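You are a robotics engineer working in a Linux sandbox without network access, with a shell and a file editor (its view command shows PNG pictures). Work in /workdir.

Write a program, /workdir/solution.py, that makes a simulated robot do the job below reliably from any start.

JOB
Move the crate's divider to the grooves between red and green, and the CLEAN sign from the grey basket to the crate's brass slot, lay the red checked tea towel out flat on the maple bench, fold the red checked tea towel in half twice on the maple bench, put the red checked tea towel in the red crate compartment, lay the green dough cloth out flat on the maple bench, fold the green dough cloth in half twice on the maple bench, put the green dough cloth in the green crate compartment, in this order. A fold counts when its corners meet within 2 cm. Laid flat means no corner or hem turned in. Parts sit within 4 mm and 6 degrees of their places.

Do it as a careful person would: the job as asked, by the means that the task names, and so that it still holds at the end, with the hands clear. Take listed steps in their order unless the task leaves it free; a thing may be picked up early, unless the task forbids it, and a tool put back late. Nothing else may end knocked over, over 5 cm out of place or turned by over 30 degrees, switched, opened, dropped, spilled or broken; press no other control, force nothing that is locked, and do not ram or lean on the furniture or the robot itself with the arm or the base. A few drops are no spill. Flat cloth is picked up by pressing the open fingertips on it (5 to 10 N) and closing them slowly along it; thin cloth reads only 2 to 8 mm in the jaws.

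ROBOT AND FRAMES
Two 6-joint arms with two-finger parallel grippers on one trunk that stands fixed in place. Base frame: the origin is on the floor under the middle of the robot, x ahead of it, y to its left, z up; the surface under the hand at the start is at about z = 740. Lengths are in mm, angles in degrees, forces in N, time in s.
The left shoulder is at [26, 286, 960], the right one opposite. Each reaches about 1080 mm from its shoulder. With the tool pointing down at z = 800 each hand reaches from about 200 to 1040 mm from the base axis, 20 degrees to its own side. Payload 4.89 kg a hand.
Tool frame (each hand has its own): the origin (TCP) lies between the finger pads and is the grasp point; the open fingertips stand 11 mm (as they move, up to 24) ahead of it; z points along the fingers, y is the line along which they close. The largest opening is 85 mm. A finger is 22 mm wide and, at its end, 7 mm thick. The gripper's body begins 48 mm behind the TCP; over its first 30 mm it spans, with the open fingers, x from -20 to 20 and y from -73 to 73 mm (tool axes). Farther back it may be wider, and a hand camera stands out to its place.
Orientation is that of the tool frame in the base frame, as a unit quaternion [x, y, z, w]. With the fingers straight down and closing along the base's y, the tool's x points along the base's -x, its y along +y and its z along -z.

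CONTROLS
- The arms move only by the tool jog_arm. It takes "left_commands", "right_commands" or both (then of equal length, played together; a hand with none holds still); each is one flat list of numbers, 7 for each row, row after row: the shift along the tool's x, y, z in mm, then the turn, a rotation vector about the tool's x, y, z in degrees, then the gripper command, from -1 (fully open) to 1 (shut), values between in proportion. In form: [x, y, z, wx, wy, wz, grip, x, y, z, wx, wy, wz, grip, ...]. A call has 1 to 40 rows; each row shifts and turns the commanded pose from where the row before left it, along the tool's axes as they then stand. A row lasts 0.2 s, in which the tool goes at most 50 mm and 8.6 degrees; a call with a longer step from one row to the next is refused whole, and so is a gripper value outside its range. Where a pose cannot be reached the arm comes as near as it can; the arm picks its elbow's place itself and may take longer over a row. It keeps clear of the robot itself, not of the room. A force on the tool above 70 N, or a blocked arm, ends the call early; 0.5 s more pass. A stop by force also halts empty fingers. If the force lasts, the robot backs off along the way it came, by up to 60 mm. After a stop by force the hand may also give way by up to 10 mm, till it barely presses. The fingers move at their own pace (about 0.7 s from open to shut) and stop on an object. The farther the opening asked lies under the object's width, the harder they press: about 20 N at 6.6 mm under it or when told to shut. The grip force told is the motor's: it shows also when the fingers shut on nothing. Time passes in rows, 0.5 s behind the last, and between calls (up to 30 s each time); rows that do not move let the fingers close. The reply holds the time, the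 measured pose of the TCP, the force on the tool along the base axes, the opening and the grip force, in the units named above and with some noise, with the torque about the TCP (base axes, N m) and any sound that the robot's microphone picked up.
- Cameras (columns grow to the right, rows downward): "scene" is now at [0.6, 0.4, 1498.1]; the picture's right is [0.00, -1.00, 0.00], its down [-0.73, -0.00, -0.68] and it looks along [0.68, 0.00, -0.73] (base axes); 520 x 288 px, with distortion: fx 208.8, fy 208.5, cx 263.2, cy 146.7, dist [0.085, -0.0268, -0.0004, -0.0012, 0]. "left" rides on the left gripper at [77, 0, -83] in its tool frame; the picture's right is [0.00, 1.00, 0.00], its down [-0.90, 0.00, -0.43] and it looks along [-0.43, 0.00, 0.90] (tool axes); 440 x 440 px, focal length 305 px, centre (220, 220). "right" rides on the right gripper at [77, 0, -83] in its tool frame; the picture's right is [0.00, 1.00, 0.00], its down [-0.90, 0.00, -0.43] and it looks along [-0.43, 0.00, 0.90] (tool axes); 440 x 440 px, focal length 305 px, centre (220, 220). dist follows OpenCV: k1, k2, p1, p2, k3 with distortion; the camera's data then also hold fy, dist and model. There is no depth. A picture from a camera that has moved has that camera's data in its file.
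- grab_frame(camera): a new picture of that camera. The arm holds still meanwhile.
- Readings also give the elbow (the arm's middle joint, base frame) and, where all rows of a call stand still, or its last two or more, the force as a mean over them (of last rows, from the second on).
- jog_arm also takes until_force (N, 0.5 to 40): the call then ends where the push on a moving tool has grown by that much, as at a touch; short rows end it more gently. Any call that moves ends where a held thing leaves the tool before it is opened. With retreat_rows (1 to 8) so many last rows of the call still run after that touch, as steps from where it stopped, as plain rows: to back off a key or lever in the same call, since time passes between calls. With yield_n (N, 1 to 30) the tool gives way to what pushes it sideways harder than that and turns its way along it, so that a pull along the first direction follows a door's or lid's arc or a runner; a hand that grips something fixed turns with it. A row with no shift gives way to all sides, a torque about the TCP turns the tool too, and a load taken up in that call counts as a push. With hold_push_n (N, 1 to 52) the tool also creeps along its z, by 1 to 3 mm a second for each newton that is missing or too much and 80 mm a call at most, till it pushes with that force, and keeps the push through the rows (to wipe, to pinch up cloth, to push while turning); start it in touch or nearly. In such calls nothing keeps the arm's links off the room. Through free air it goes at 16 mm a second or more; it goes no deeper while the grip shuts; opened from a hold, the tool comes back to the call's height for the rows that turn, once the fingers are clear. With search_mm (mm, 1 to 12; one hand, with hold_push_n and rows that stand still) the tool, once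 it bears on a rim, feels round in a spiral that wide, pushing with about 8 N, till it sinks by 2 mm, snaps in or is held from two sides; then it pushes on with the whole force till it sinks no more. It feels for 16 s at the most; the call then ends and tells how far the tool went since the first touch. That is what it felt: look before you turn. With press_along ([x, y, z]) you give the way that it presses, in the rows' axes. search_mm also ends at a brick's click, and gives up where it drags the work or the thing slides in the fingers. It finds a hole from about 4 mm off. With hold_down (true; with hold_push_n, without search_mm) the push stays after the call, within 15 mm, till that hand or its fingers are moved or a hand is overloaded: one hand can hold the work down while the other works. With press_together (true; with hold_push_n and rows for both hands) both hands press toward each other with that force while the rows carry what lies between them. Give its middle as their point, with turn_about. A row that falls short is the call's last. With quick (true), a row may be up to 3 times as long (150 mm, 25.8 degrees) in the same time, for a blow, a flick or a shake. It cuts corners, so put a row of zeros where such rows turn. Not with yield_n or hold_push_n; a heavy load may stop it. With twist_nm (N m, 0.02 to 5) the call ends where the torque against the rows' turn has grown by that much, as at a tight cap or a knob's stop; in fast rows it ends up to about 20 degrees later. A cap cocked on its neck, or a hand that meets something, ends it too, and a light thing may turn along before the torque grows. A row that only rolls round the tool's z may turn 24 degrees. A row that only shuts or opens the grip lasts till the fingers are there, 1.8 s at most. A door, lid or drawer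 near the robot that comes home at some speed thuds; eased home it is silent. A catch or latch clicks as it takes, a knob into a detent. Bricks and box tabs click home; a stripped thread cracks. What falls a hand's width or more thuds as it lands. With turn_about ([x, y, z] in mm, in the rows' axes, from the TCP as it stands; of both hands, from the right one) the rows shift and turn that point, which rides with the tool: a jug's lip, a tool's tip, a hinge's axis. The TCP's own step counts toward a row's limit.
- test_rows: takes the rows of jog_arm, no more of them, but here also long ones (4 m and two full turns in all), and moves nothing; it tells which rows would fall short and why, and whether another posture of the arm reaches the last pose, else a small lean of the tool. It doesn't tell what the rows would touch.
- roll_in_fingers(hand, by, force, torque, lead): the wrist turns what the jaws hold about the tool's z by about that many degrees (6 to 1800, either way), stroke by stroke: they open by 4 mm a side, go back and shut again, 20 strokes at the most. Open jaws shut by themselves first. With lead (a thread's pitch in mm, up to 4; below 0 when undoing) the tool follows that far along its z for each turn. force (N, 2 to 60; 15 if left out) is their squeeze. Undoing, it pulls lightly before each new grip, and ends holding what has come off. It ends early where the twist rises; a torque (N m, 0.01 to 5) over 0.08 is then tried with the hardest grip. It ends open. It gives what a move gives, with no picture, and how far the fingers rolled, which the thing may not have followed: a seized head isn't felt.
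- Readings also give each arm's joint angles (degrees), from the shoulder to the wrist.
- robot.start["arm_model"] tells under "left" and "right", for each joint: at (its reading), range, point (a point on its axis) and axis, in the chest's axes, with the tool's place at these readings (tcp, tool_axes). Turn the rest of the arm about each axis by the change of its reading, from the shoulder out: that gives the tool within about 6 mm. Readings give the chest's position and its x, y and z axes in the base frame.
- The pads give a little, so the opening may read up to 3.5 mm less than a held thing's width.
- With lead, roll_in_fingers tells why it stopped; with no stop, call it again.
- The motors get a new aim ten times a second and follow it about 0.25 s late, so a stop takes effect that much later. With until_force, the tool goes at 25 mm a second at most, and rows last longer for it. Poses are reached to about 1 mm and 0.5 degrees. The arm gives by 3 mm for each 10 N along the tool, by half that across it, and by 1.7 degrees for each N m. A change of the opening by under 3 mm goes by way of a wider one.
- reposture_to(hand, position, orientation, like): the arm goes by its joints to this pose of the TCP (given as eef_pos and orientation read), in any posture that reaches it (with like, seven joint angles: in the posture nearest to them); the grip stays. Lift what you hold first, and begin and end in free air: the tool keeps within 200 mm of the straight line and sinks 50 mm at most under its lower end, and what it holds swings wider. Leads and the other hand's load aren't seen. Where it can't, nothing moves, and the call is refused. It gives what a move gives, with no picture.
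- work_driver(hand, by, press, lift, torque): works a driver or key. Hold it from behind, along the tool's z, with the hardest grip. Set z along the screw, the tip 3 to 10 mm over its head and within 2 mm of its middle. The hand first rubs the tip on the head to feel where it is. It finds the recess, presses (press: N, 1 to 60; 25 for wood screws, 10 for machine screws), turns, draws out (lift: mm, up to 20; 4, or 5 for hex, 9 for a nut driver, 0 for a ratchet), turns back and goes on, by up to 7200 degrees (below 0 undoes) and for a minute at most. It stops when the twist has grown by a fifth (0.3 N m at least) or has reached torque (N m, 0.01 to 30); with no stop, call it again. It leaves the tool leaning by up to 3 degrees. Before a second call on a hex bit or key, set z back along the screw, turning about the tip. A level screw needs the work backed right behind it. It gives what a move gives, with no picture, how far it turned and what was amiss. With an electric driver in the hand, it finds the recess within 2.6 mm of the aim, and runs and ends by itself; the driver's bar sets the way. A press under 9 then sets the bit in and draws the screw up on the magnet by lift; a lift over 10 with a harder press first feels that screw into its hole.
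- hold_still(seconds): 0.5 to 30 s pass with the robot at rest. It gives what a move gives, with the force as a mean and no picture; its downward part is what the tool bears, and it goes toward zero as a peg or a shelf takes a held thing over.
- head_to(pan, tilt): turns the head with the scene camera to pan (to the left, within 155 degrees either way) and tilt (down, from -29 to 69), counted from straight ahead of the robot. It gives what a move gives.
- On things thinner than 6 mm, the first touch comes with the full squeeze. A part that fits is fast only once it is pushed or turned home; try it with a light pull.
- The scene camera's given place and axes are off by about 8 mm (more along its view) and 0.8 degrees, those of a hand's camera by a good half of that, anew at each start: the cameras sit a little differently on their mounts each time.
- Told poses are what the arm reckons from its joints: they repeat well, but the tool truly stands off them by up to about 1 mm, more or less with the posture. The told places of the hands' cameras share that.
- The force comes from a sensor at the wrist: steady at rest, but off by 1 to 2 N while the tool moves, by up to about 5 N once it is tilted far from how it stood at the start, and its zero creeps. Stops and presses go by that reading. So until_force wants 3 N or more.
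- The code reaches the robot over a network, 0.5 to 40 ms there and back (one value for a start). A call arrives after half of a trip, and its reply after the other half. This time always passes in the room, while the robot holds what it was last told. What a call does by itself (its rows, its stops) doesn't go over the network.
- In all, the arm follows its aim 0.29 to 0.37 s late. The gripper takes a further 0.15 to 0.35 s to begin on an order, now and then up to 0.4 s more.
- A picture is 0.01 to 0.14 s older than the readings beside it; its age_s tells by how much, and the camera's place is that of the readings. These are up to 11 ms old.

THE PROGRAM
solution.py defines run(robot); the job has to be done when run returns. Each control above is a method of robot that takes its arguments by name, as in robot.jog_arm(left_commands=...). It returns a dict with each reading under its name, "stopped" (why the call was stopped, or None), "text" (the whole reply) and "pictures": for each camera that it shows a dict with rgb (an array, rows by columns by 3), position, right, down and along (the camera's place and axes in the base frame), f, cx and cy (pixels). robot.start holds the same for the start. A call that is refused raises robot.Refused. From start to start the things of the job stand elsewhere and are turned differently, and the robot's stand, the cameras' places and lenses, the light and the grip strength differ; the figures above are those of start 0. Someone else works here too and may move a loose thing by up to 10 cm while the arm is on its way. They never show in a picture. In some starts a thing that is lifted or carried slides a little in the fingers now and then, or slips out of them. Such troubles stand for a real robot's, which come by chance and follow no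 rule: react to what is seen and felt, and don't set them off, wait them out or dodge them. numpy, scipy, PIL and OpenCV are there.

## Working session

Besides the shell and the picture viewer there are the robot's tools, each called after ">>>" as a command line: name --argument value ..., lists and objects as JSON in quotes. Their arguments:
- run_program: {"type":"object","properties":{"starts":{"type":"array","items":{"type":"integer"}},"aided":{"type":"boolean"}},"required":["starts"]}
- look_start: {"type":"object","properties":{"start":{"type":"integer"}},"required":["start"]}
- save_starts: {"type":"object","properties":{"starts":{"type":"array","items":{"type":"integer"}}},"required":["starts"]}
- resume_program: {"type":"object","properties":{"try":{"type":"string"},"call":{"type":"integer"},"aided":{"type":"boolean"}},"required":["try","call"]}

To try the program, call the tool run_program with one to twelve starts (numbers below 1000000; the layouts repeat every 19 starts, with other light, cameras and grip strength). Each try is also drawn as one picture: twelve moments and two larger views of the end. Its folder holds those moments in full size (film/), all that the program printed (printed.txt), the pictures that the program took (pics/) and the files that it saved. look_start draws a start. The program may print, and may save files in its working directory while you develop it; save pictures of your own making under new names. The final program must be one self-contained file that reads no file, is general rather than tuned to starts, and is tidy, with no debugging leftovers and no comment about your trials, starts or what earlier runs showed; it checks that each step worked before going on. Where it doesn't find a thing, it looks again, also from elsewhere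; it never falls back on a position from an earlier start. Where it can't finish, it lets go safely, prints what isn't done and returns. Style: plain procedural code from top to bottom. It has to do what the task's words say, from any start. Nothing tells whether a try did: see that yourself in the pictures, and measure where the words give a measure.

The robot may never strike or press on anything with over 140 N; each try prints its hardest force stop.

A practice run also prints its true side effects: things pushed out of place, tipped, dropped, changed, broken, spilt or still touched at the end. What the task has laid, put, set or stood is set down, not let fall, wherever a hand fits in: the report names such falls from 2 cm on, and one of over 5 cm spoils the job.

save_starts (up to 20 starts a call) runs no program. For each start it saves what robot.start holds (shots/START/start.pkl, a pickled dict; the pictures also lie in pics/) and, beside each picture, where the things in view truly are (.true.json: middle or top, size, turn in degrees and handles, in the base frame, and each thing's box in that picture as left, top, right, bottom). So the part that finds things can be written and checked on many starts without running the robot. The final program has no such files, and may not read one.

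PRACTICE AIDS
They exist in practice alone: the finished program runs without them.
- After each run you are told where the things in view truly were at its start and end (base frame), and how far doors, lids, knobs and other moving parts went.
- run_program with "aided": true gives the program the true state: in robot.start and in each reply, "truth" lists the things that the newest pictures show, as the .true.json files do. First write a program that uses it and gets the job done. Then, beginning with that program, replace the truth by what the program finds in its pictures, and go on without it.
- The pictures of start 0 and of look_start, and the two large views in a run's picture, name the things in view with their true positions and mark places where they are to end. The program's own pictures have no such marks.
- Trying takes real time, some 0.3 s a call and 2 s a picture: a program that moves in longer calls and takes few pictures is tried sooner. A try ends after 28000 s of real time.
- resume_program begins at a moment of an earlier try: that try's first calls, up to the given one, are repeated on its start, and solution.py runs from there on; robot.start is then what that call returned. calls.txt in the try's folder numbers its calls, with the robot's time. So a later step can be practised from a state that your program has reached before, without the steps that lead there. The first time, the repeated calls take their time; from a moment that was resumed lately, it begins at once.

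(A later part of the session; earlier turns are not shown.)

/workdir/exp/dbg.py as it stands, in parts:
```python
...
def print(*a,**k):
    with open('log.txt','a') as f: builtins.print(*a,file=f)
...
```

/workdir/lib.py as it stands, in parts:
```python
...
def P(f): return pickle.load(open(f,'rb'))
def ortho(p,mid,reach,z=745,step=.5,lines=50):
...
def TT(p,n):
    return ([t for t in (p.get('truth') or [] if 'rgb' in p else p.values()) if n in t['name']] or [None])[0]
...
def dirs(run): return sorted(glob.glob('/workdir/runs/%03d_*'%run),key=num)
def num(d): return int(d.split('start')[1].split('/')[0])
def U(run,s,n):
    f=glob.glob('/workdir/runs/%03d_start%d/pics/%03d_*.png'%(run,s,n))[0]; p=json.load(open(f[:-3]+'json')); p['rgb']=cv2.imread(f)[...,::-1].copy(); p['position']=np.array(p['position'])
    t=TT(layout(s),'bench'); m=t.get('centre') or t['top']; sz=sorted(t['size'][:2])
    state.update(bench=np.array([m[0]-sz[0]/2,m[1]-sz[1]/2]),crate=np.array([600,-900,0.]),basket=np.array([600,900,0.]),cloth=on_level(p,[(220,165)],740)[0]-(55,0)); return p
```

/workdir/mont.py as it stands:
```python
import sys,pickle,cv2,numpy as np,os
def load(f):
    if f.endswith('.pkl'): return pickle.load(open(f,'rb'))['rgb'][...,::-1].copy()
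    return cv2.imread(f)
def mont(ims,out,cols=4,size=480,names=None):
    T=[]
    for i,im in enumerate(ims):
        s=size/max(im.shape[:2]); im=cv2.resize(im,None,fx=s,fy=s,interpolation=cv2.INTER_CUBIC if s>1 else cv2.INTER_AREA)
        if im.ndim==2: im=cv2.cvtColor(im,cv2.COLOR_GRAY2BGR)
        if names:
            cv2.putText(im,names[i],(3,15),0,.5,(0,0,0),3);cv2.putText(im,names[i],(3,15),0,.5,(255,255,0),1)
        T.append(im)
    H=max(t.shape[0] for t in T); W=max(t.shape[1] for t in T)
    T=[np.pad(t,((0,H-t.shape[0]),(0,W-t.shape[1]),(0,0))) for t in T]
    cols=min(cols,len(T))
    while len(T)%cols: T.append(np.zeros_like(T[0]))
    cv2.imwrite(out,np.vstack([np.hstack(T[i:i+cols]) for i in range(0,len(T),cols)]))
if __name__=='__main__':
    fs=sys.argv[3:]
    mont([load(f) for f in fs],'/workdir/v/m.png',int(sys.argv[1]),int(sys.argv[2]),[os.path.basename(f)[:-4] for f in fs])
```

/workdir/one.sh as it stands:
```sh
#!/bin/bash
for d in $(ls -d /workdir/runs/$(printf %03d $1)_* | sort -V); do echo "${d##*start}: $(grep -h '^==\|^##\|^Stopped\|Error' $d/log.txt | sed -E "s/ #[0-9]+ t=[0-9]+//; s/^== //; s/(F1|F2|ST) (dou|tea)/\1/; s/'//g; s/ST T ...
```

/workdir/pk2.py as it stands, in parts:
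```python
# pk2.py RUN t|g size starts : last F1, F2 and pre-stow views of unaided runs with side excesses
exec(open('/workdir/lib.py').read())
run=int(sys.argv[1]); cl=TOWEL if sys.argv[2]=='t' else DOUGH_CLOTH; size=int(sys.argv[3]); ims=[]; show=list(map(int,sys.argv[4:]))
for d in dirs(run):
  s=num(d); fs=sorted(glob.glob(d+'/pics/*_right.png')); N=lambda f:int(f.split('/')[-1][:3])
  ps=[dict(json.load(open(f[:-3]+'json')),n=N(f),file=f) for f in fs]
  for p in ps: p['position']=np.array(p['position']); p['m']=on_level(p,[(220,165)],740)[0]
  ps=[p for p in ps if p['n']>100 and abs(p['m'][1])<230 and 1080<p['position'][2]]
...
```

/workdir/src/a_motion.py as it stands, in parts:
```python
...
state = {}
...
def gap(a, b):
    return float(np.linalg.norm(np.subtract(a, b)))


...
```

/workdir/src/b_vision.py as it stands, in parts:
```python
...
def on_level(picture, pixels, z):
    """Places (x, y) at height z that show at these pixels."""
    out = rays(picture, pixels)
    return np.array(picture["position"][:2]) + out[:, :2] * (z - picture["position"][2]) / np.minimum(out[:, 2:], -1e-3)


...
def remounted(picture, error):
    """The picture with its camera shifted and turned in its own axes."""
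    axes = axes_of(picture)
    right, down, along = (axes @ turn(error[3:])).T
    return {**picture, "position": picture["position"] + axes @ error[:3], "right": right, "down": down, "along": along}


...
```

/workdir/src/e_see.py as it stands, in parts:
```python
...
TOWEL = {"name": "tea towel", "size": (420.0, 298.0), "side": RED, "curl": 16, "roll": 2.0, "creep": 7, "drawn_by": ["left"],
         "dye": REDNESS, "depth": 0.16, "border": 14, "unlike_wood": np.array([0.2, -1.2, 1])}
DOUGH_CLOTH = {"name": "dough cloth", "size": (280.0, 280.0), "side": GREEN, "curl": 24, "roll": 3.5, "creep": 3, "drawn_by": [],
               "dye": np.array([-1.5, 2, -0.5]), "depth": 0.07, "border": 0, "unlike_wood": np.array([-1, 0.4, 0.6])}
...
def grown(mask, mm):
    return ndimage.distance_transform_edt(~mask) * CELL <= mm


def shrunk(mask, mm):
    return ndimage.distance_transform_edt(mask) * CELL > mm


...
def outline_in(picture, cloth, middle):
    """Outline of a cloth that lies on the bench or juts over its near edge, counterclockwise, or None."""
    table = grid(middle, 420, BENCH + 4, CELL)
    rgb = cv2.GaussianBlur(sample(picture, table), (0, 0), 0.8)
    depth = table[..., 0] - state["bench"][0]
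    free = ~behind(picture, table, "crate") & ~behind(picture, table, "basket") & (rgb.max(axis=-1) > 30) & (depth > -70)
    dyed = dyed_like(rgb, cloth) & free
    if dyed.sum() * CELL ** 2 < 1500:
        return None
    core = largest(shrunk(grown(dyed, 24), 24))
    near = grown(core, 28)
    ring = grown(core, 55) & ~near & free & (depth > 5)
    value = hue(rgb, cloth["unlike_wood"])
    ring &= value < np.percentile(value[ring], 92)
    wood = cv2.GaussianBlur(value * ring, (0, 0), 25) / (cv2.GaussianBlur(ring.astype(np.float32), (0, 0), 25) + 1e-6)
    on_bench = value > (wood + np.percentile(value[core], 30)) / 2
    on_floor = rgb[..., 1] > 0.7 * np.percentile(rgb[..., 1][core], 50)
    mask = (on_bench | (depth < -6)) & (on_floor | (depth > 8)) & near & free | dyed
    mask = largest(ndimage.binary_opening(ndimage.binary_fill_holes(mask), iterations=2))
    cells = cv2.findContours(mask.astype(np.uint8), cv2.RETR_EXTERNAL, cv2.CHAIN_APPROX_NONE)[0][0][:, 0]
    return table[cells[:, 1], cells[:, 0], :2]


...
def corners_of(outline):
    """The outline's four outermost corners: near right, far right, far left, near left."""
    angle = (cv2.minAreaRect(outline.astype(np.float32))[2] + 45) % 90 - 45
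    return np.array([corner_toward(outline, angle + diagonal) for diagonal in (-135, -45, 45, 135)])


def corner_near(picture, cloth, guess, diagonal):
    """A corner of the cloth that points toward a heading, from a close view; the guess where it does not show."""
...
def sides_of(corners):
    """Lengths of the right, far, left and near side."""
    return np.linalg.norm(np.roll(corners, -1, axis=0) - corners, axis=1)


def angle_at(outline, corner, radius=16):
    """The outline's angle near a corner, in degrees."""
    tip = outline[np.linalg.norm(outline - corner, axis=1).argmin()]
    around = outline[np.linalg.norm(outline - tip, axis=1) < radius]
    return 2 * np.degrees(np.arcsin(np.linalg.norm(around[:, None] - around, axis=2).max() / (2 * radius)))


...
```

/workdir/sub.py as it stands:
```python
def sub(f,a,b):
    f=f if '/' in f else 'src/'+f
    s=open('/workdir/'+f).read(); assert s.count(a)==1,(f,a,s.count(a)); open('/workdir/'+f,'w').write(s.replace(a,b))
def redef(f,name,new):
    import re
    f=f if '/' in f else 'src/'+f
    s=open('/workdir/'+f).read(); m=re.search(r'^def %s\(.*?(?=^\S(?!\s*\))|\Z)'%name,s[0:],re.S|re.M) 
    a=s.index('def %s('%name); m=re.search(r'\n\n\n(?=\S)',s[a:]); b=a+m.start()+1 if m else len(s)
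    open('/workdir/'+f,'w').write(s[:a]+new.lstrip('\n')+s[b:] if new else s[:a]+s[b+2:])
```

View /workdir/v/m.png

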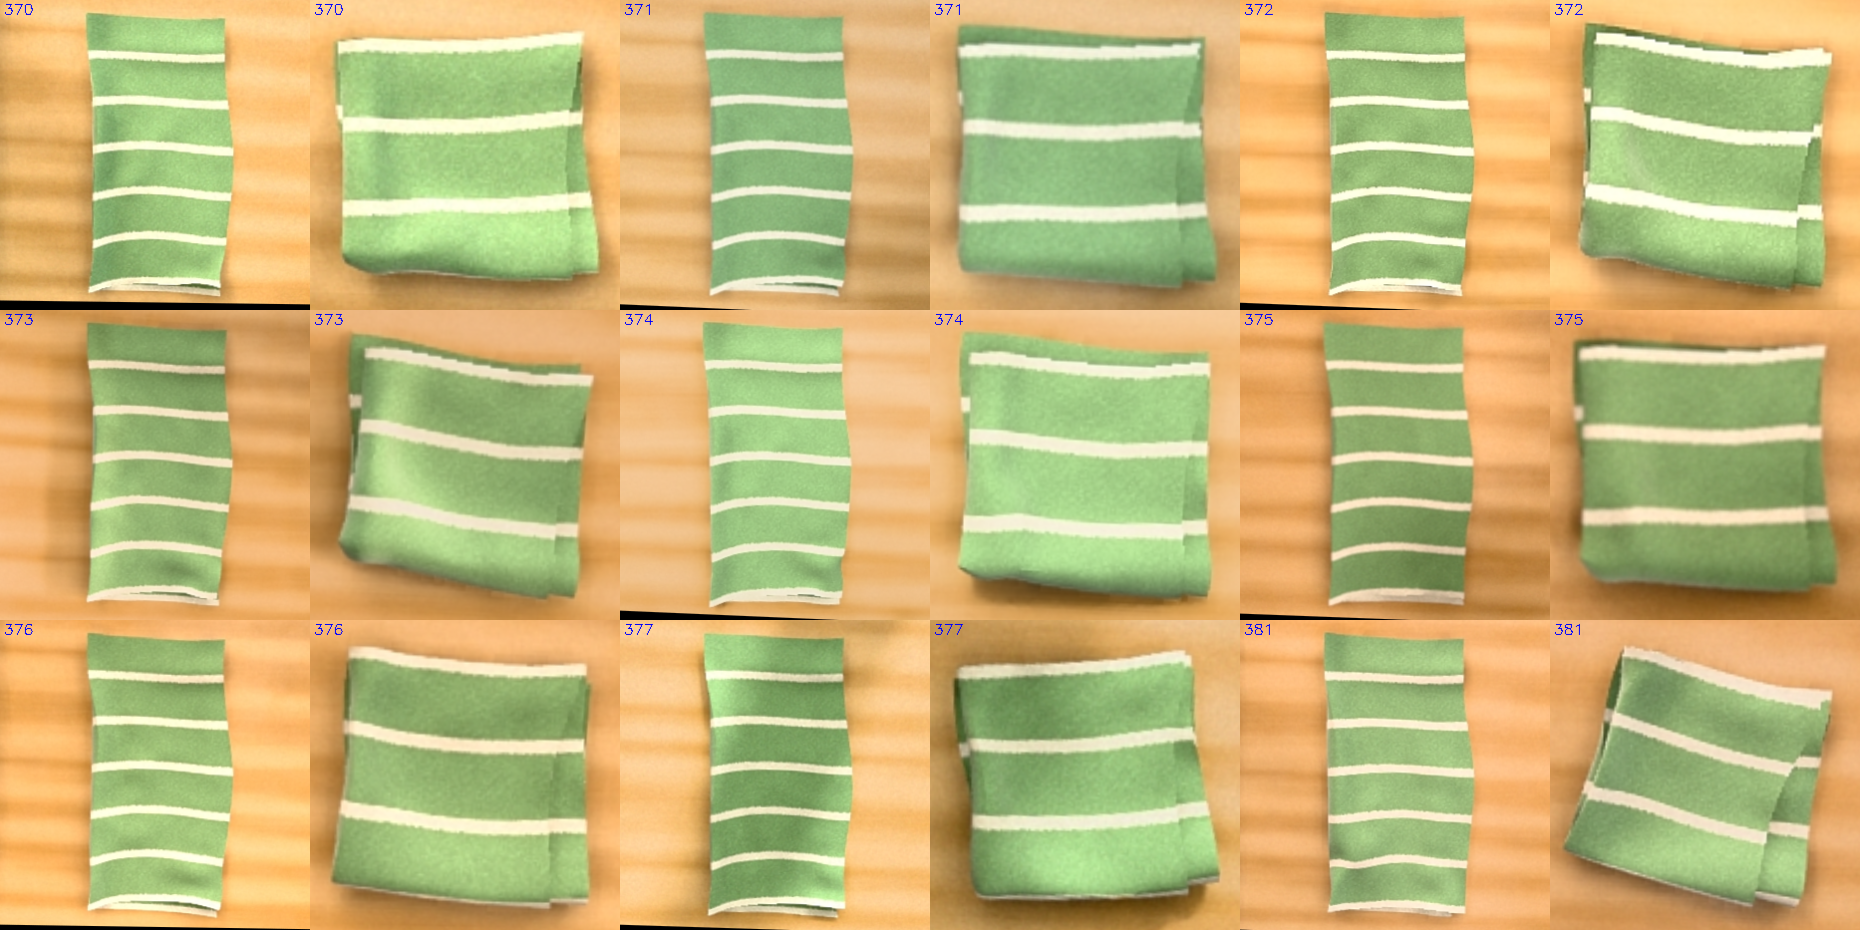

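```bash
cd /workdir && python3 pk2.py 68 t 310 373 375 380 377 381 371 && cp v/m.png v/m2.png && cat > uf.py <<'E'
# uf.py RUN cols size : first towel view after the fetch in unaided runs
exec(open('/workdir/lib.py').read())
run=int(sys.argv[1]); cols,size=int(sys.argv[2]),int(sys.argv[3]); ims=[]
for d in dirs(run):
  s=num(d); fs=sorted(glob.glob(d+'/pics/*_right.png')); N=lambda f:int(f.split('/')[-1][:3])
  ps=[dict(json.load(open(f[:-3]+'json')),n=N(f),file=f) for f in fs]
  for p in ps: p['position']=np.array(p['position']); p['m']=on_level(p,[(220,165)],740)[0]
  ps=[p for p in ps if p['n']>90 and abs(p['m'][1])<230 and 1180<p['position'][2]]
  p=[p for p,q in zip(ps,ps[1:]+[None]) if not(q and q['n']-p['n']<=3)][0]
  state.update(crate=np.array([0,-2000,0]),basket=np.array([0,2000,0]),bench=np.array([200,-600]))
  p=dict(U(run,s,p['n']),m=p['m']); o=outline_in(p,TOWEL,p['m']); c=corners_of(o)
  im,px=ortho(p,(o.min(0)+o.max(0))/2,225,745,450/size,0); cv2.putText(im,'%d %s a%d'%(s,sides_of(c).astype(int),angle_at(o,c[1],30)),(3,14),0,.45,(0,0,0),1); ims.append(im)
mont(ims,'/workdir/v/m.png',cols,size)
E
python3 uf.py 68 6 310
```

```text
370  F1 [-2 -3 -1 -1] F2 [-5 -1 -2 14]
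371  F1 [  1 218  -2 207] F2 [ 1  6 -4  7]
372  F1 [4 0 7 1] F2 [-4  5  3 13]
373  F1 [-7 -4  1 -3] F2 [ 2 -1  0  8]
374  F1 [-12   0  10  30] F2 [ 64 -59  70 -57]
375  F1 [ 5  0 10  4] F2 [ 1  0 11 12]
376  F1 [ 4 -4  7  1] F2 [ 63 -62  68 -58]
377  F1 [-4  2  5 -1] F2 [ 6  4  0 11]
378  F1 [-11 200 -11 206] F2 [ 1  6 -9  9]
379  F1 [ -7 206  -5 207] F2 [145  -3 153  -7]
380  F1 [ 2 -6  0 -1] F2 [ 1 -3 -2  8]
381  F1 [-4 -4 -1 -1] F2 [ 0 -1 -5  2]
```

View /workdir/v/m2.png

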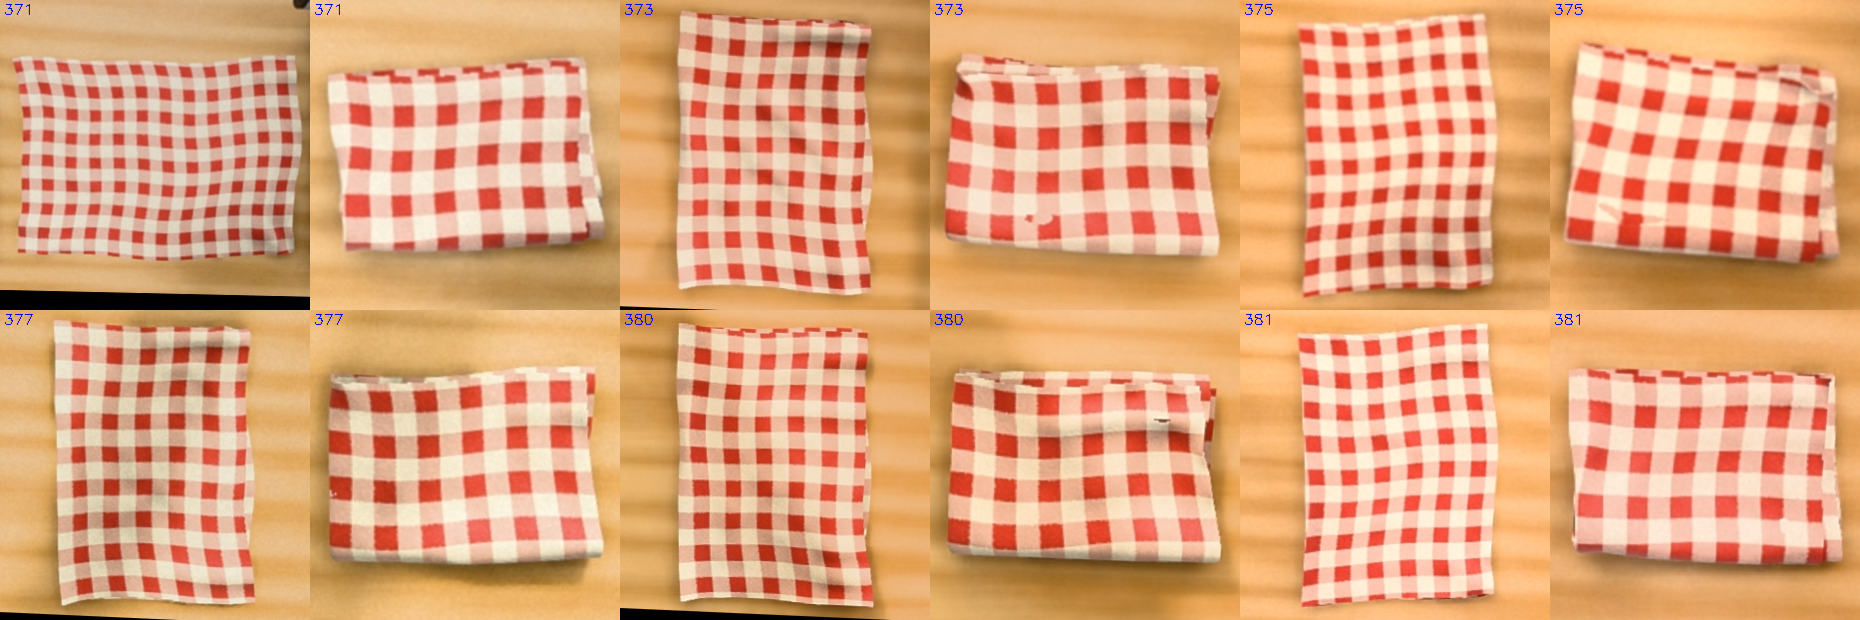

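View /workdir/v/m.png

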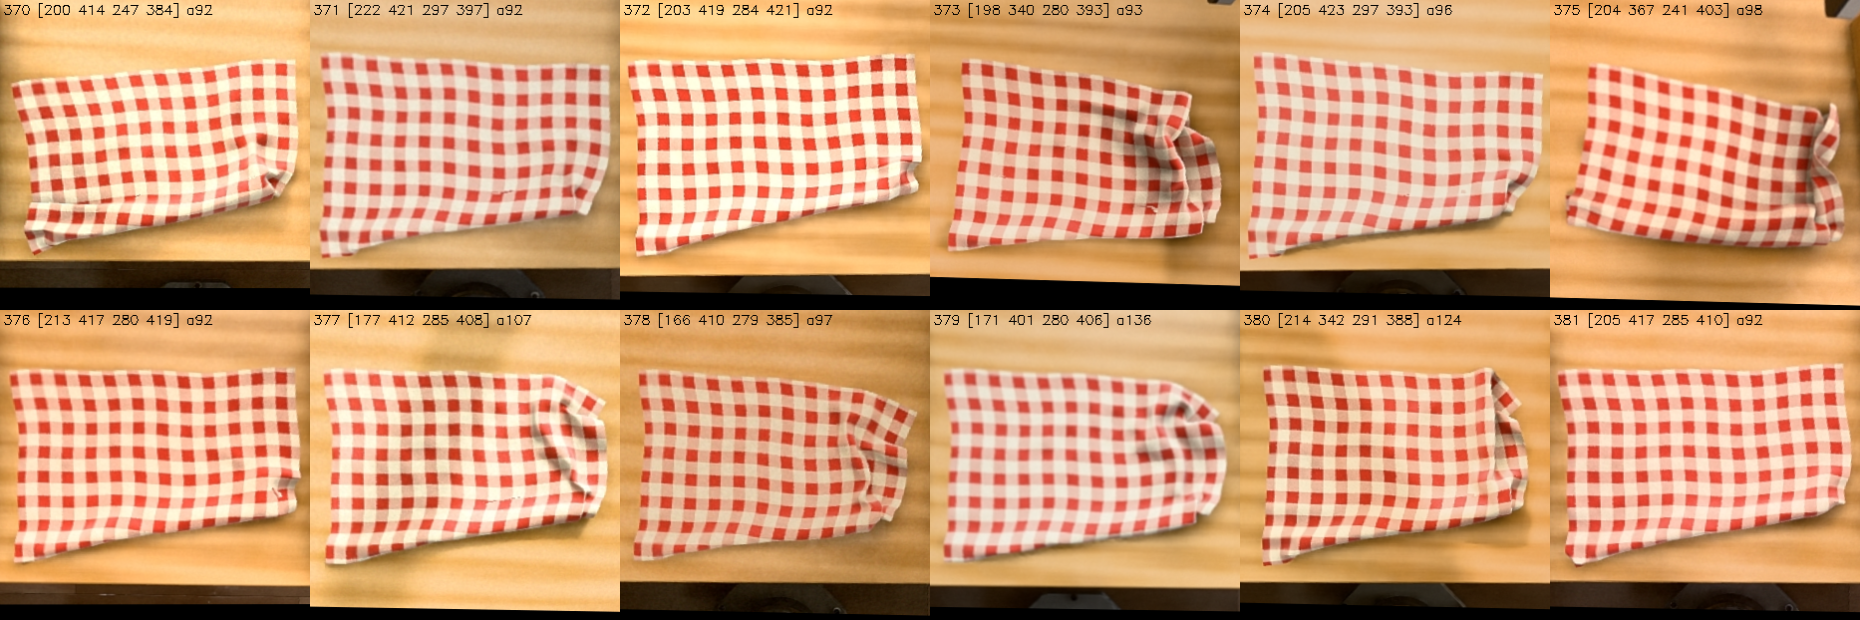

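```bash
cd /workdir && for r in 57 59 62; do ./one.sh $r 330 | grep -E "flat tea [^|]*<-?(8|9)[0-9]:" | sed -E 's/\|flat dou.*//; s/^([0-9]+):.*(flat tea)/\1 \2/' | cut -c1-230; done
```

```text
109 flat tea 70/51 84/19<81:153 100/8<-92:381|F1 298 210 301 210 f(-1,12,-7) n(0,8,0)|F2 153 211 148 219 f(-1,10,-2) n(-3,8,4) tb(9,3,3) S 14|
112 flat tea 75/37 87/28<85:182 99/17<-2:242 98/14<177:263 100/7<-85:374|F1 301 207 300 209 f(-6,2,-3) n(-5,7,0)|F2 149 212 146 216 f(-5,3,-2) n(-1,7,-1) tb(-1,5,6) S 11|
113 flat tea 66/50 79/35<83:162 100/11<87:369|F1 298 208 301 207 f(3,3,-1) n(-4,3,-1)|F2 153 217 144 220 f(1,2,-1) n(-2,5,1) tb(2,-6,6) S 11|
115 flat tea 67/47 90/22<84:166 100/12<-91:368|F1 295 208 303 210 f(1,4,-6) n(-4,8,-1)|F2 153 214 142 220 f(-1,3,-2) n(-3,8,3) tb(6,-4,4) S 12|
116 flat tea 80/43 99/15<85:178 100/8<-88:380|F1 297 207 298 208 f(-1,6,-2) n(0,6,-3)|F2 151 209 147 221 f(-1,7,-2) n(-3,3,9) tb(11,4,4) S 15|
123 flat tea 78/30 84/31<82:156 96/19<177:242 100/11<-88:375|F1 300 211 297 208 f(-2,8,-3) n(0,4,-4)|F2 151 217 144 219 f(0,7,-2) n(-4,5,4) tb(2,-8,4) S 15|
316 flat tea 79/29 82/34<82:160 100/7<-92:372|F1 298 210 300 210 f(-3,7,0) n(0,9,-4)|F2 154 210 144 222 f(-2,6,-1) n(-3,8,9) tb(12,2,4) S 16|
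320 flat tea 70/43 87/23<83:181 100/7<-90:378|F1 297 207 300 208 f(2,4,-1) n(1,7,-1)|F2 153 223 142 219 f(-1,3,-2) n(-5,8,5) tb(0,-12,4) S 18|
329 flat tea 72/35 79/18<82:140 100/8<-93:378|F1 300 207 301 210 f(-2,4,-5) n(0,8,-1)|F2 156 211 148 221 f(-1,5,-2) n(-4,8,7) tb(14,8,2) S 19|
330 flat tea 71/48 90/23<83:154 100/8<-89:375|F1 298 210 300 210 f(3,4,-2) n(1,6,-4)|F2 151 219 142 222 f(1,4,-1) n(-4,6,7) tb(2,-7,5) S 13|
```

```bash
cd /workdir && cat > f2d.py <<'E'
# f2d.py tea|dough RUNS : where the error of fold 2 comes from
exec(open('/workdir/lib.py').read())
name=sys.argv[1]; cl=TOWEL if name=='tea' else DOUGH_CLOTH; rows=[]
I=lambda v:'(%3d,%3d)'%tuple(np.round(v[:2]))
for run in map(int,sys.argv[2:]):
  for d in dirs(run):
    ps=[P(f) for f in sorted(glob.glob(d+'/p*right.pkl'))]
    for i,p in enumerate(ps):
      if 'turn_over' not in p['who'] or (name=='tea')==bool(p['state']['filled']): continue
      b=ps[i-1]; a=next((q for q in ps[i+1:] if 'see' in q['who']),None)
      if a is None or not(TT(b,name) and TT(p,name) and TT(a,name)): continue
      state.update(b['state']); br=remounted(b,state['mounts']['right']); c=corners_of(outline_in(br,cl,state['cloth']))
      B,M,A=(np.array(TT(q,name)['own_corners']) for q in (b,p,a)); o=np.argsort(B[:,0]); n,f=o[:2],o[2:]
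      if np.ptp(B[:,1])>40: continue
      seen=corner_near(remounted(p,state['mounts']['right']),cl,c[1]-(7,0),-45)
      jut=state['bench'][0]-B[n,0].mean()
      r=[c[0]-B[n,:2].mean(0),seen-M[f,:2].mean(0),A[f].mean(0)[:2]-M[f].mean(0)[:2],A[n].mean(0)[:2]-seen,(A[n].mean(0)-A[f].mean(0))[:2]]
      rows.append(np.ravel(r))
      print(run,num(d),'jut %2d len %3d'%(jut,B[f,0].mean()-B[n,0].mean()),'near',I(r[0]),'seen',I(r[1]),'slid',I(r[2]),'land',I(r[3]),'tb',I(r[4]),'pre',I(M[f].mean(0)-B[f].mean(0)))
print('mean',np.mean(rows,0).round(1)); print('sd',np.std(rows,0).round(1))
E
python3 f2d.py tea 62 66 59; python3 f2d.py dough 59
```

```text
62 109 jut 15 len 295 near ( -2, -4) seen (  2, -3) slid ( -2, -2) land (  4,  4) tb (  9,  3) pre ( -8,  0)
62 112 jut 13 len 294 near ( -3, -5) seen (  4, -2) slid ( 10,  0) land (  6,  6) tb ( -1,  5) pre ( -5,  2)
62 113 jut 11 len 292 near ( -4,  2) seen (  3, -2) slid (  2,  0) land (  1, -4) tb (  2, -6) pre ( -8,  0)
62 115 jut 15 len 293 near ( -2,  4) seen (  1, -2) slid (  2, -2) land (  7, -4) tb (  6, -4) pre ( -6,  3)
62 116 jut 15 len 294 near ( -2, -5) seen (  1, -4) slid ( -8, -4) land (  3,  5) tb ( 11,  4) pre ( -6, -1)
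62 123 jut 16 len 295 near ( -3,  5) seen (  1, -5) slid (  2, -1) land (  3, -4) tb (  2, -8) pre ( -6,  0)
62 316 jut 13 len 293 near ( -3, -7) seen (  4, -4) slid ( -4, -1) land (  4,  5) tb ( 12,  2) pre (-10,  2)
62 320 jut 14 len 294 near ( -5,  8) seen (  2, -3) slid (  8,  0) land (  6,-10) tb (  0,-12) pre ( -8,  2)
62 329 jut 15 len 296 near ( -1, -6) seen (  4,  0) slid ( -5, -4) land (  6,  4) tb ( 14,  8) pre (-10,  0)
62 330 jut 13 len 294 near ( -4,  4) seen (  3, -3) slid (  4,  0) land (  3, -5) tb (  2, -7) pre ( -8, -1)
66 144 jut 14 len 297 near ( -4, -2) seen (  3,  0) slid (  7,  0) land (  3,  0) tb (  0,  0) pre ( -4,  0)
66 145 jut 13 len 296 near ( -3, -2) seen (  3, -3) slid (  9,  3) land (  4,  3) tb ( -2, -4) pre ( -4,  2)
66 146 jut 13 len 293 near (  2, -1) seen (  1, -1) slid ( 11,  2) land (  5, -1) tb ( -4, -3) pre ( -2,  3)
66 147 jut 15 len 295 near ( -7, -4) seen (  2,  1) slid ( 10,  0) land (  4,  4) tb ( -4,  4) pre ( -6,  0)
66 148 jut 15 len 297 near ( -2, -3) seen (  3, -1) slid (  5,  2) land (  2,  3) tb (  0,  0) pre ( -6,  0)
66 149 jut 16 len 296 near (  1, -5) seen (  0, -2) slid ( -4, -4) land (  6,  4) tb ( 10,  6) pre ( -8,  4)
66 150 jut 17 len 297 near ( -1, -2) seen (  3,  0) slid (  7,  0) land (  0,  2) tb ( -4,  2) pre (  0,  2)
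66 151 jut 14 len 291 near ( -3, -8) seen (  3,  0) slid (  5,  0) land (  2,  7) tb (  0,  7) pre ( -8, -2)
66 153 jut 15 len 293 near ( -7,-11) seen (  3, -1) slid ( 16,  2) land ( 11,  9) tb ( -2,  6) pre ( -6,  2)
66 154 jut 15 len 295 near (  0, -2) seen (  2,  0) slid (  9,  0) land (  6,  2) tb ( -1,  2) pre ( -4,  4)
59 114 jut 14 len 295 near (  3, -2) seen (  0,  1) slid (  6,  2) land (  1, -1) tb ( -5, -2) pre (  0,  2)
59 117 jut 18 len 290 near (  9, -8) seen (  3, -2) slid (  0, -2) land (  0,  3) tb (  2,  2) pre (  0,  6)
59 118 jut 12 len 294 near (  5, -3) seen ( -1,  1) slid (  8,  0) land ( -2,  0) tb (-10,  2) pre (  0,  6)
59 119 jut 15 len 293 near (  6, -3) seen (  2, -1) slid (  8,  0) land (  4,  2) tb ( -2,  2) pre ( -2,  4)
59 120 jut 15 len 297 near ( 20, -5) seen (  2,  0) slid (  6,  0) land (  6,  5) tb (  3,  5) pre ( -6,  2)
59 121 jut 16 len 297 near ( -3, -7) seen (  2, -2) slid (  4,  0) land (  1,  6) tb ( -2,  4) pre ( -5,  2)
59 123 jut 15 len 296 near ( -1,  6) seen (  1, -4) slid (  2,  0) land (  3, -8) tb (  2,-12) pre ( -6,  1)
59 123 jut 15 len 296 near ( -3,  3) seen (  0, -3) slid (  0, -1) land (  4, -4) tb (  4, -6) pre ( -7,  2)
59 125 jut 11 len 292 near (  8, -1) seen (  2,  0) slid (  6,  0) land (  2,  0) tb ( -1,  0) pre ( -2,  0)
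59 127 jut 15 len 296 near ( -3, -2) seen (  2, -2) slid (  9,  0) land (  3,  1) tb ( -4, -2) pre ( -1,  0)
59 129 jut 13 len 297 near ( -4, -3) seen (  1, -2) slid (  7,  0) land (  3,  4) tb ( -4,  2) pre ( -5,  2)
59 131 jut 19 len 297 near (  0, -2) seen (  2, -2) slid ( 14,  0) land (  7,  3) tb ( -4,  2) pre (  0,  2)
mean [-0.5 -2.3  2.  -1.5  4.8 -0.4  3.7  1.3  0.9  0.1]
sd [5.3 4.3 1.2 1.6 5.3 1.6 2.5 4.2 5.5 5.1]
59 114 jut 12 len 275 near ( -3, -2) seen (  1, -1) slid (  8, -1) land (  9,  1) tb (  2,  0) pre ( -8,  6)
59 117 jut 13 len 277 near (  5, -8) seen (  4, -6) slid ( -4,  2) land ( -2,  2) tb (  6, -6) pre ( -8, 10)
59 118 jut 13 len 277 near ( -2, -6) seen (  1, -3) slid ( 10,  0) land ( 11,  2) tb (  1,  0) pre (-10, -6)
59 119 jut 17 len 278 near (  1, -5) seen (  1, -4) slid ( 12,  0) land (  8,  2) tb ( -2, -2) pre ( -7,  6)
59 120 jut 13 len 278 near ( -3, -2) seen (  3, -4) slid ( 13,  0) land ( 12,  1) tb (  2, -4) pre (-11,  2)
59 121 jut 10 len 275 near ( -1, -8) seen (  3, -4) slid (  4, -1) land (  7,  8) tb (  6,  4) pre (-10,  6)
59 125 jut 18 len 277 near (  1, -4) seen (  2, -5) slid ( -1, -2) land (  0, -4) tb (  4, -7) pre (-10,  9)
59 127 jut 17 len 275 near ( -2, -3) seen (  1, -6) slid (  4,  0) land (  5,  0) tb (  2, -6) pre ( -7,  3)
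59 129 jut 14 len 275 near ( -4, -8) seen (  2, -9) slid ( -3, -3) land (  2,  4) tb (  7, -2) pre ( -9, 10)
59 131 jut 16 len 278 near (  0, -6) seen (  3, -6) slid (  9, -1) land (  9, -1) tb (  3, -6) pre (-10,  8)
mean [-0.8 -5.1  2.  -5.   5.2 -0.7  6.2  1.5  3.  -2.8]
sd [2.5 2.3 1.1 1.9 5.9 1.4 4.5 3.  2.6 3.5]
```

```bash
cd /workdir && cat > /tmp/t.py <<'E'
exec(open('/workdir/lib.py').read())
for name,cl,runs in (('tea',TOWEL,(62,66,59)),('dough',DOUGH_CLOTH,(57,59))):
 rows=[]
 for run in runs:
  for d in dirs(run):
    ps=[P(f) for f in sorted(glob.glob(d+'/p*right.pkl'))]
    for i,p in enumerate(ps):
      if 'turn_over' not in p['who'] or (name=='tea')==bool(p['state']['filled']): continue
      b=ps[i-1]; e=[q for q in ps[:i] if 'jut_out' not in q['who']][-1]
      if not TT(b,name) or not TT(e,name): continue
      def cs(q):
        state.update(q['state']); return corners_of(outline_in(remounted(q,state['mounts']['right']),cl,state['cloth']))
      c0=cs(e); c=cs(b); B=np.array(TT(b,name)['own_corners']); n=np.argsort(B[:,0])[:2]; B0=np.array(TT(e,name)['own_corners'])
      if np.ptp(B[:,1])>40 or np.ptp(B0[:,1])>40: continue
      t=B[n,1].min(); rows.append([c[0,1]-t,c[3,1]-gap(c0[0],c0[3])-t,c0[0,1]-B0[n,1].min()])
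 r=np.array(rows); print(name); print(r.T.round().astype(int)); print(r.mean(0).round(1),r.std(0).round(1))
E
python3 /tmp/t.py
```

```text
tea
[[-1 -1  4  8 -2  8 -2 12 -2  7  1  0  2 -1 -1  0  1 -3 -3  0  1 -3 -2 -1 -3 -4  9  8 -1 -1 -1 -1]
 [-1 -1  4  8 -2  8 -2 12 -2  7  1  0  1 -1 -1  0  1 -3 -3  0  0 -4 -2 -1 -4 -4  9  8 -2 -1 -1 -1]
 [-1 -1  4  8 -2  8 -2 12 -2  7  1  0  2 -1 -1  0  1 -3 -3  0  1 -3 -2 -1 -3 -4  9  8 -1 -1 -1 -1]]
[0.9 0.7 0.9] [4.  4.1 4. ]
dough
[[   2    5   -6    5   -1   -4    4    3   -3   -4   -1   -4   -4   -5    0   -5   -3    0   -5   -5]
 [ -32    0  -18 -108  -41  -21  -38  -40  -18  -15   -1   -5   -4   -5   -1   -6   -3    0   -5   -5]
 [   2    5   -6    5   -1   -4    4    3   -3   -4   -1   -4   -4   -5    0   -5   -3    0   -5   -5]]
[ -1.6 -18.4  -1.6] [ 3.6 24.8  3.6]
```

```bash
cd /workdir && cat > /tmp/t.py <<'E'
exec(open('/workdir/lib.py').read())
ims=[]
for name,cl,runs in (('tea',TOWEL,(62,66,59)),):
 rows=[]
 for run in runs:
  for d in dirs(run):
    ps=[P(f) for f in sorted(glob.glob(d+'/p*right.pkl'))]
    for i,p in enumerate(ps):
      if 'turn_over' not in p['who'] or (name=='tea')==bool(p['state']['filled']): continue
      b=ps[i-1]; e=ps[i-2]
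      if not TT(b,name) or not TT(e,name): continue
      def cs(q):
        state.update(q['state']); q=remounted(q,state['mounts']['right']); o=outline_in(q,cl,state['cloth']); c=corners_of(o); q['truth']=[TT(q,name)]
        im,px=ortho(q,c[0]+(20,15),50,744,100/230,0); cv2.polylines(im,[np.array([px(x) for x in o])],True,(0,255,0),1); cv2.circle(im,px(c[0]),3,(0,0,0),-1); return c,im
      c0,i0=cs(e); c,i1=cs(b); B=np.array(TT(b,name)['own_corners']); n=np.argsort(B[:,0])[:2]; B0=np.array(TT(e,name)['own_corners'])
      t=B[n,1].min(); rows.append([c[0,1]-t,c[3,1]-gap(c0[0],c0[3])-t,c0[0,1]-B0[n,1].min()])
      if rows[-1][0]>3: ims+=[i0,i1]
 r=np.array(rows); print(name); print(r.T.round().astype(int)); print(r.mean(0).round(1),r.std(0).round(1))
mont(ims,'/workdir/v/m.png',8,230)
E
python3 /tmp/t.py
```

```text
tea
[[-1 -1  4  8 -2  8 -2 12 -2  7  1  0  2 -1 -1  0  1 -3 -3  0  1 -3 -2 -1 -3 -4  9  8 -1 -1 -1 -1]
 [-1  0 -2 -3  0 -1  0 12  0 -2  2 -2  2 -2  1  2  3 -1 -3 -2  6 -4 -1  2  0 -5 -2 -3  0  2  0 -1]
 [ 0 -1 -2 -2  0 -2 -1 12  1 -2  1 -1  0 -1 -1  2  1 -2 -3  0  3 -3 -1  0 -1 -4 -2 -2 -1 -1  0 -1]]
[ 0.9 -0.1 -0.5] [4.  3.1 2.6]
```

View /workdir/v/m.png

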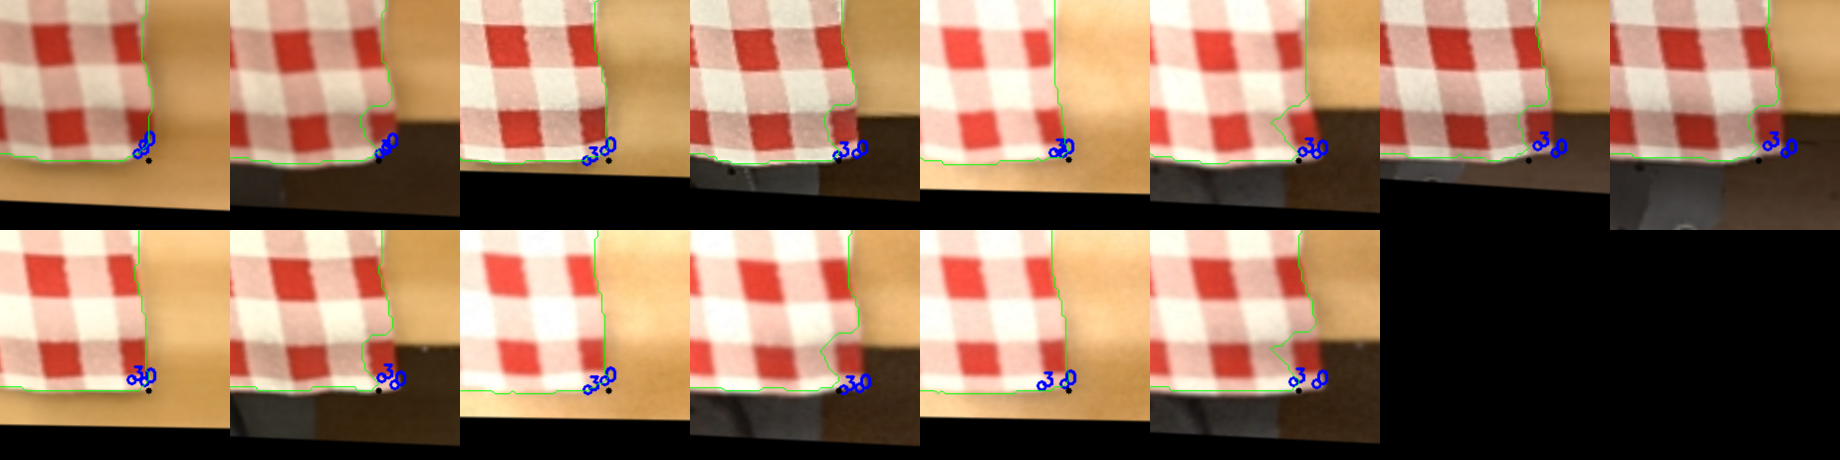

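```bash
cd /workdir && cat > /tmp/ed.py <<'E'
from sub import *
f='src/e_see.py'
sub(f,"    mask = (on_bench | (depth < -6)) & (on_floor | (depth > 8)) & near & free | dyed\n","    mask = (on_bench | (depth < -6)) & (on_floor | (depth > 8)) & near & free | dyed\n    mask |= shrunk(grown(mask, 8), 8) & (depth < 12)\n")
E
PYTHONPATH=/workdir python3 /tmp/ed.py; head -12 lib.py | cut -c1-160; python3 /tmp/t.py; sed -i "s/print(run,num(d),'jut/print(run,num(d),n[np.argsort(B[n,2])],state['lay'],'jut/" f2d.py; python3 f2d.py tea 62 66 57 | cut -c1-125 | grep -v "\[[12] [12]\] 0"
```

```text
import glob,pickle,sys,json,os
for f in sorted(glob.glob('/workdir/src/*.py')): exec(compile(open(f).read(),f,'exec'))
from mont import mont
np.set_printoptions(precision=1,suppress=True,linewidth=200)
def P(f): return pickle.load(open(f,'rb'))
def ortho(p,mid,reach,z=745,step=.5,lines=50):
    G=grid(mid,reach,z,step); im=sample(p,G)[::-1,::-1,::-1].copy()
    def px(q): return (int((mid[1]+reach-q[1])/step),int((mid[0]+reach-q[0])/step))
    if lines:
      for v in range(-1000,1300,lines):
        if abs(v-mid[0])<reach: y=px((v,0))[1]; cv2.line(im,(0,y),(9999,y),(255,255,0),1); cv2.putText(im,str(v),(2,y-2),0,.45,(0,0,0),1)
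        if abs(v-mid[1])<reach: x=px((0,v))[0]; cv2.line(im,(x,0),(x,9999),(255,255,0),1); cv2.putText(im,str(v),(x+2,32),0,.45,(0,0,0),1)
tea
[[-1 -1 -4 -2 -2 -2 -2  0 -2 -1  1  0  2 -1 -1  0  1 -3 -3  0  3 -3 -2 -1  2 -4 -1 -3  2 -1 -1 -1]
 [-1  0 -2 -3  0 -1  0  1  0 -2  2 -2  2 -2  1  2  3 -1 -3 -2  6 -4 -1  2  0 -5 -2 -3  5  2  0 -1]
 [ 0 -1 -2 -2  0 -2 -1  1  1 -2  1 -1  0 -1 -1  2  1 -2 -3  0  3 -3 -1  0 -1 -4 -2 -2  4 -1  0 -1]]
[-0.9 -0.3 -0.7] [1.7 2.4 1.6]
62 109 [3 0] 180 jut 15 len 295 near ( -2, -4) seen (  2, -3) slid ( -2, -2) land (  4,  4) tb (  9,  3) pre ( -8,  0)
62 112 [1 2] 180 jut 13 len 294 near ( -3, -5) seen (  4, -2) slid ( 10,  0) land (  6,  6) tb ( -1,  5) pre ( -5,  2)
62 113 [3 0] 180 jut 11 len 292 near ( -4, -6) seen (  3, -2) slid (  2,  0) land (  1, -4) tb (  2, -6) pre ( -8,  0)
62 115 [3 0] 180 jut 15 len 293 near ( -2, -6) seen (  1, -2) slid (  2, -2) land (  7, -4) tb (  6, -4) pre ( -6,  3)
62 116 [3 0] 180 jut 15 len 294 near ( -2, -5) seen (  1, -4) slid ( -8, -4) land (  3,  5) tb ( 11,  4) pre ( -6, -1)
62 123 [3 0] 180 jut 16 len 295 near ( -1, -5) seen (  1, -5) slid (  2, -1) land (  3, -4) tb (  2, -8) pre ( -6,  0)
62 316 [3 0] 180 jut 13 len 293 near ( -3, -7) seen (  4, -4) slid ( -4, -1) land (  4,  5) tb ( 12,  2) pre (-10,  2)
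62 320 [3 0] 180 jut 14 len 294 near (  0, -4) seen (  2, -3) slid (  8,  0) land (  6,-10) tb (  0,-12) pre ( -8,  2)
62 329 [3 0] 180 jut 15 len 296 near ( -1, -6) seen (  4,  0) slid ( -5, -4) land (  6,  4) tb ( 14,  8) pre (-10,  0)
62 330 [3 0] 180 jut 13 len 294 near ( -4, -4) seen (  3, -3) slid (  4,  0) land (  3, -5) tb (  2, -7) pre ( -8, -1)
66 149 [3 0] 180 jut 16 len 296 near (  1, -5) seen (  0, -2) slid ( -4, -4) land (  6,  4) tb ( 10,  6) pre ( -8,  4)
66 154 [1 2] 180 jut 15 len 295 near (  0, -2) seen (  2,  0) slid (  9,  0) land (  6,  2) tb ( -1,  2) pre ( -4,  4)Traceback (most recent call last):
  File "/workdir/f2d.py", line 12, in <module>
    state.update(b['state']); br=remounted(b,state['mounts']['right']); c=corners_of(outline_in(br,cl,state['cloth']))
                                                                          ~~~~~~~~~~^^^^^^^^^^^^^^^^^^^^^^^^^^^^^^^^^^
  File "/workdir/src/e_see.py", line 94, in corners_of
    angle = (cv2.minAreaRect(outline.astype(np.float32))[2] + 45) % 90 - 45
                             ^^^^^^^^^^^^^^
AttributeError: 'NoneType' object has no attribute 'astype'
```

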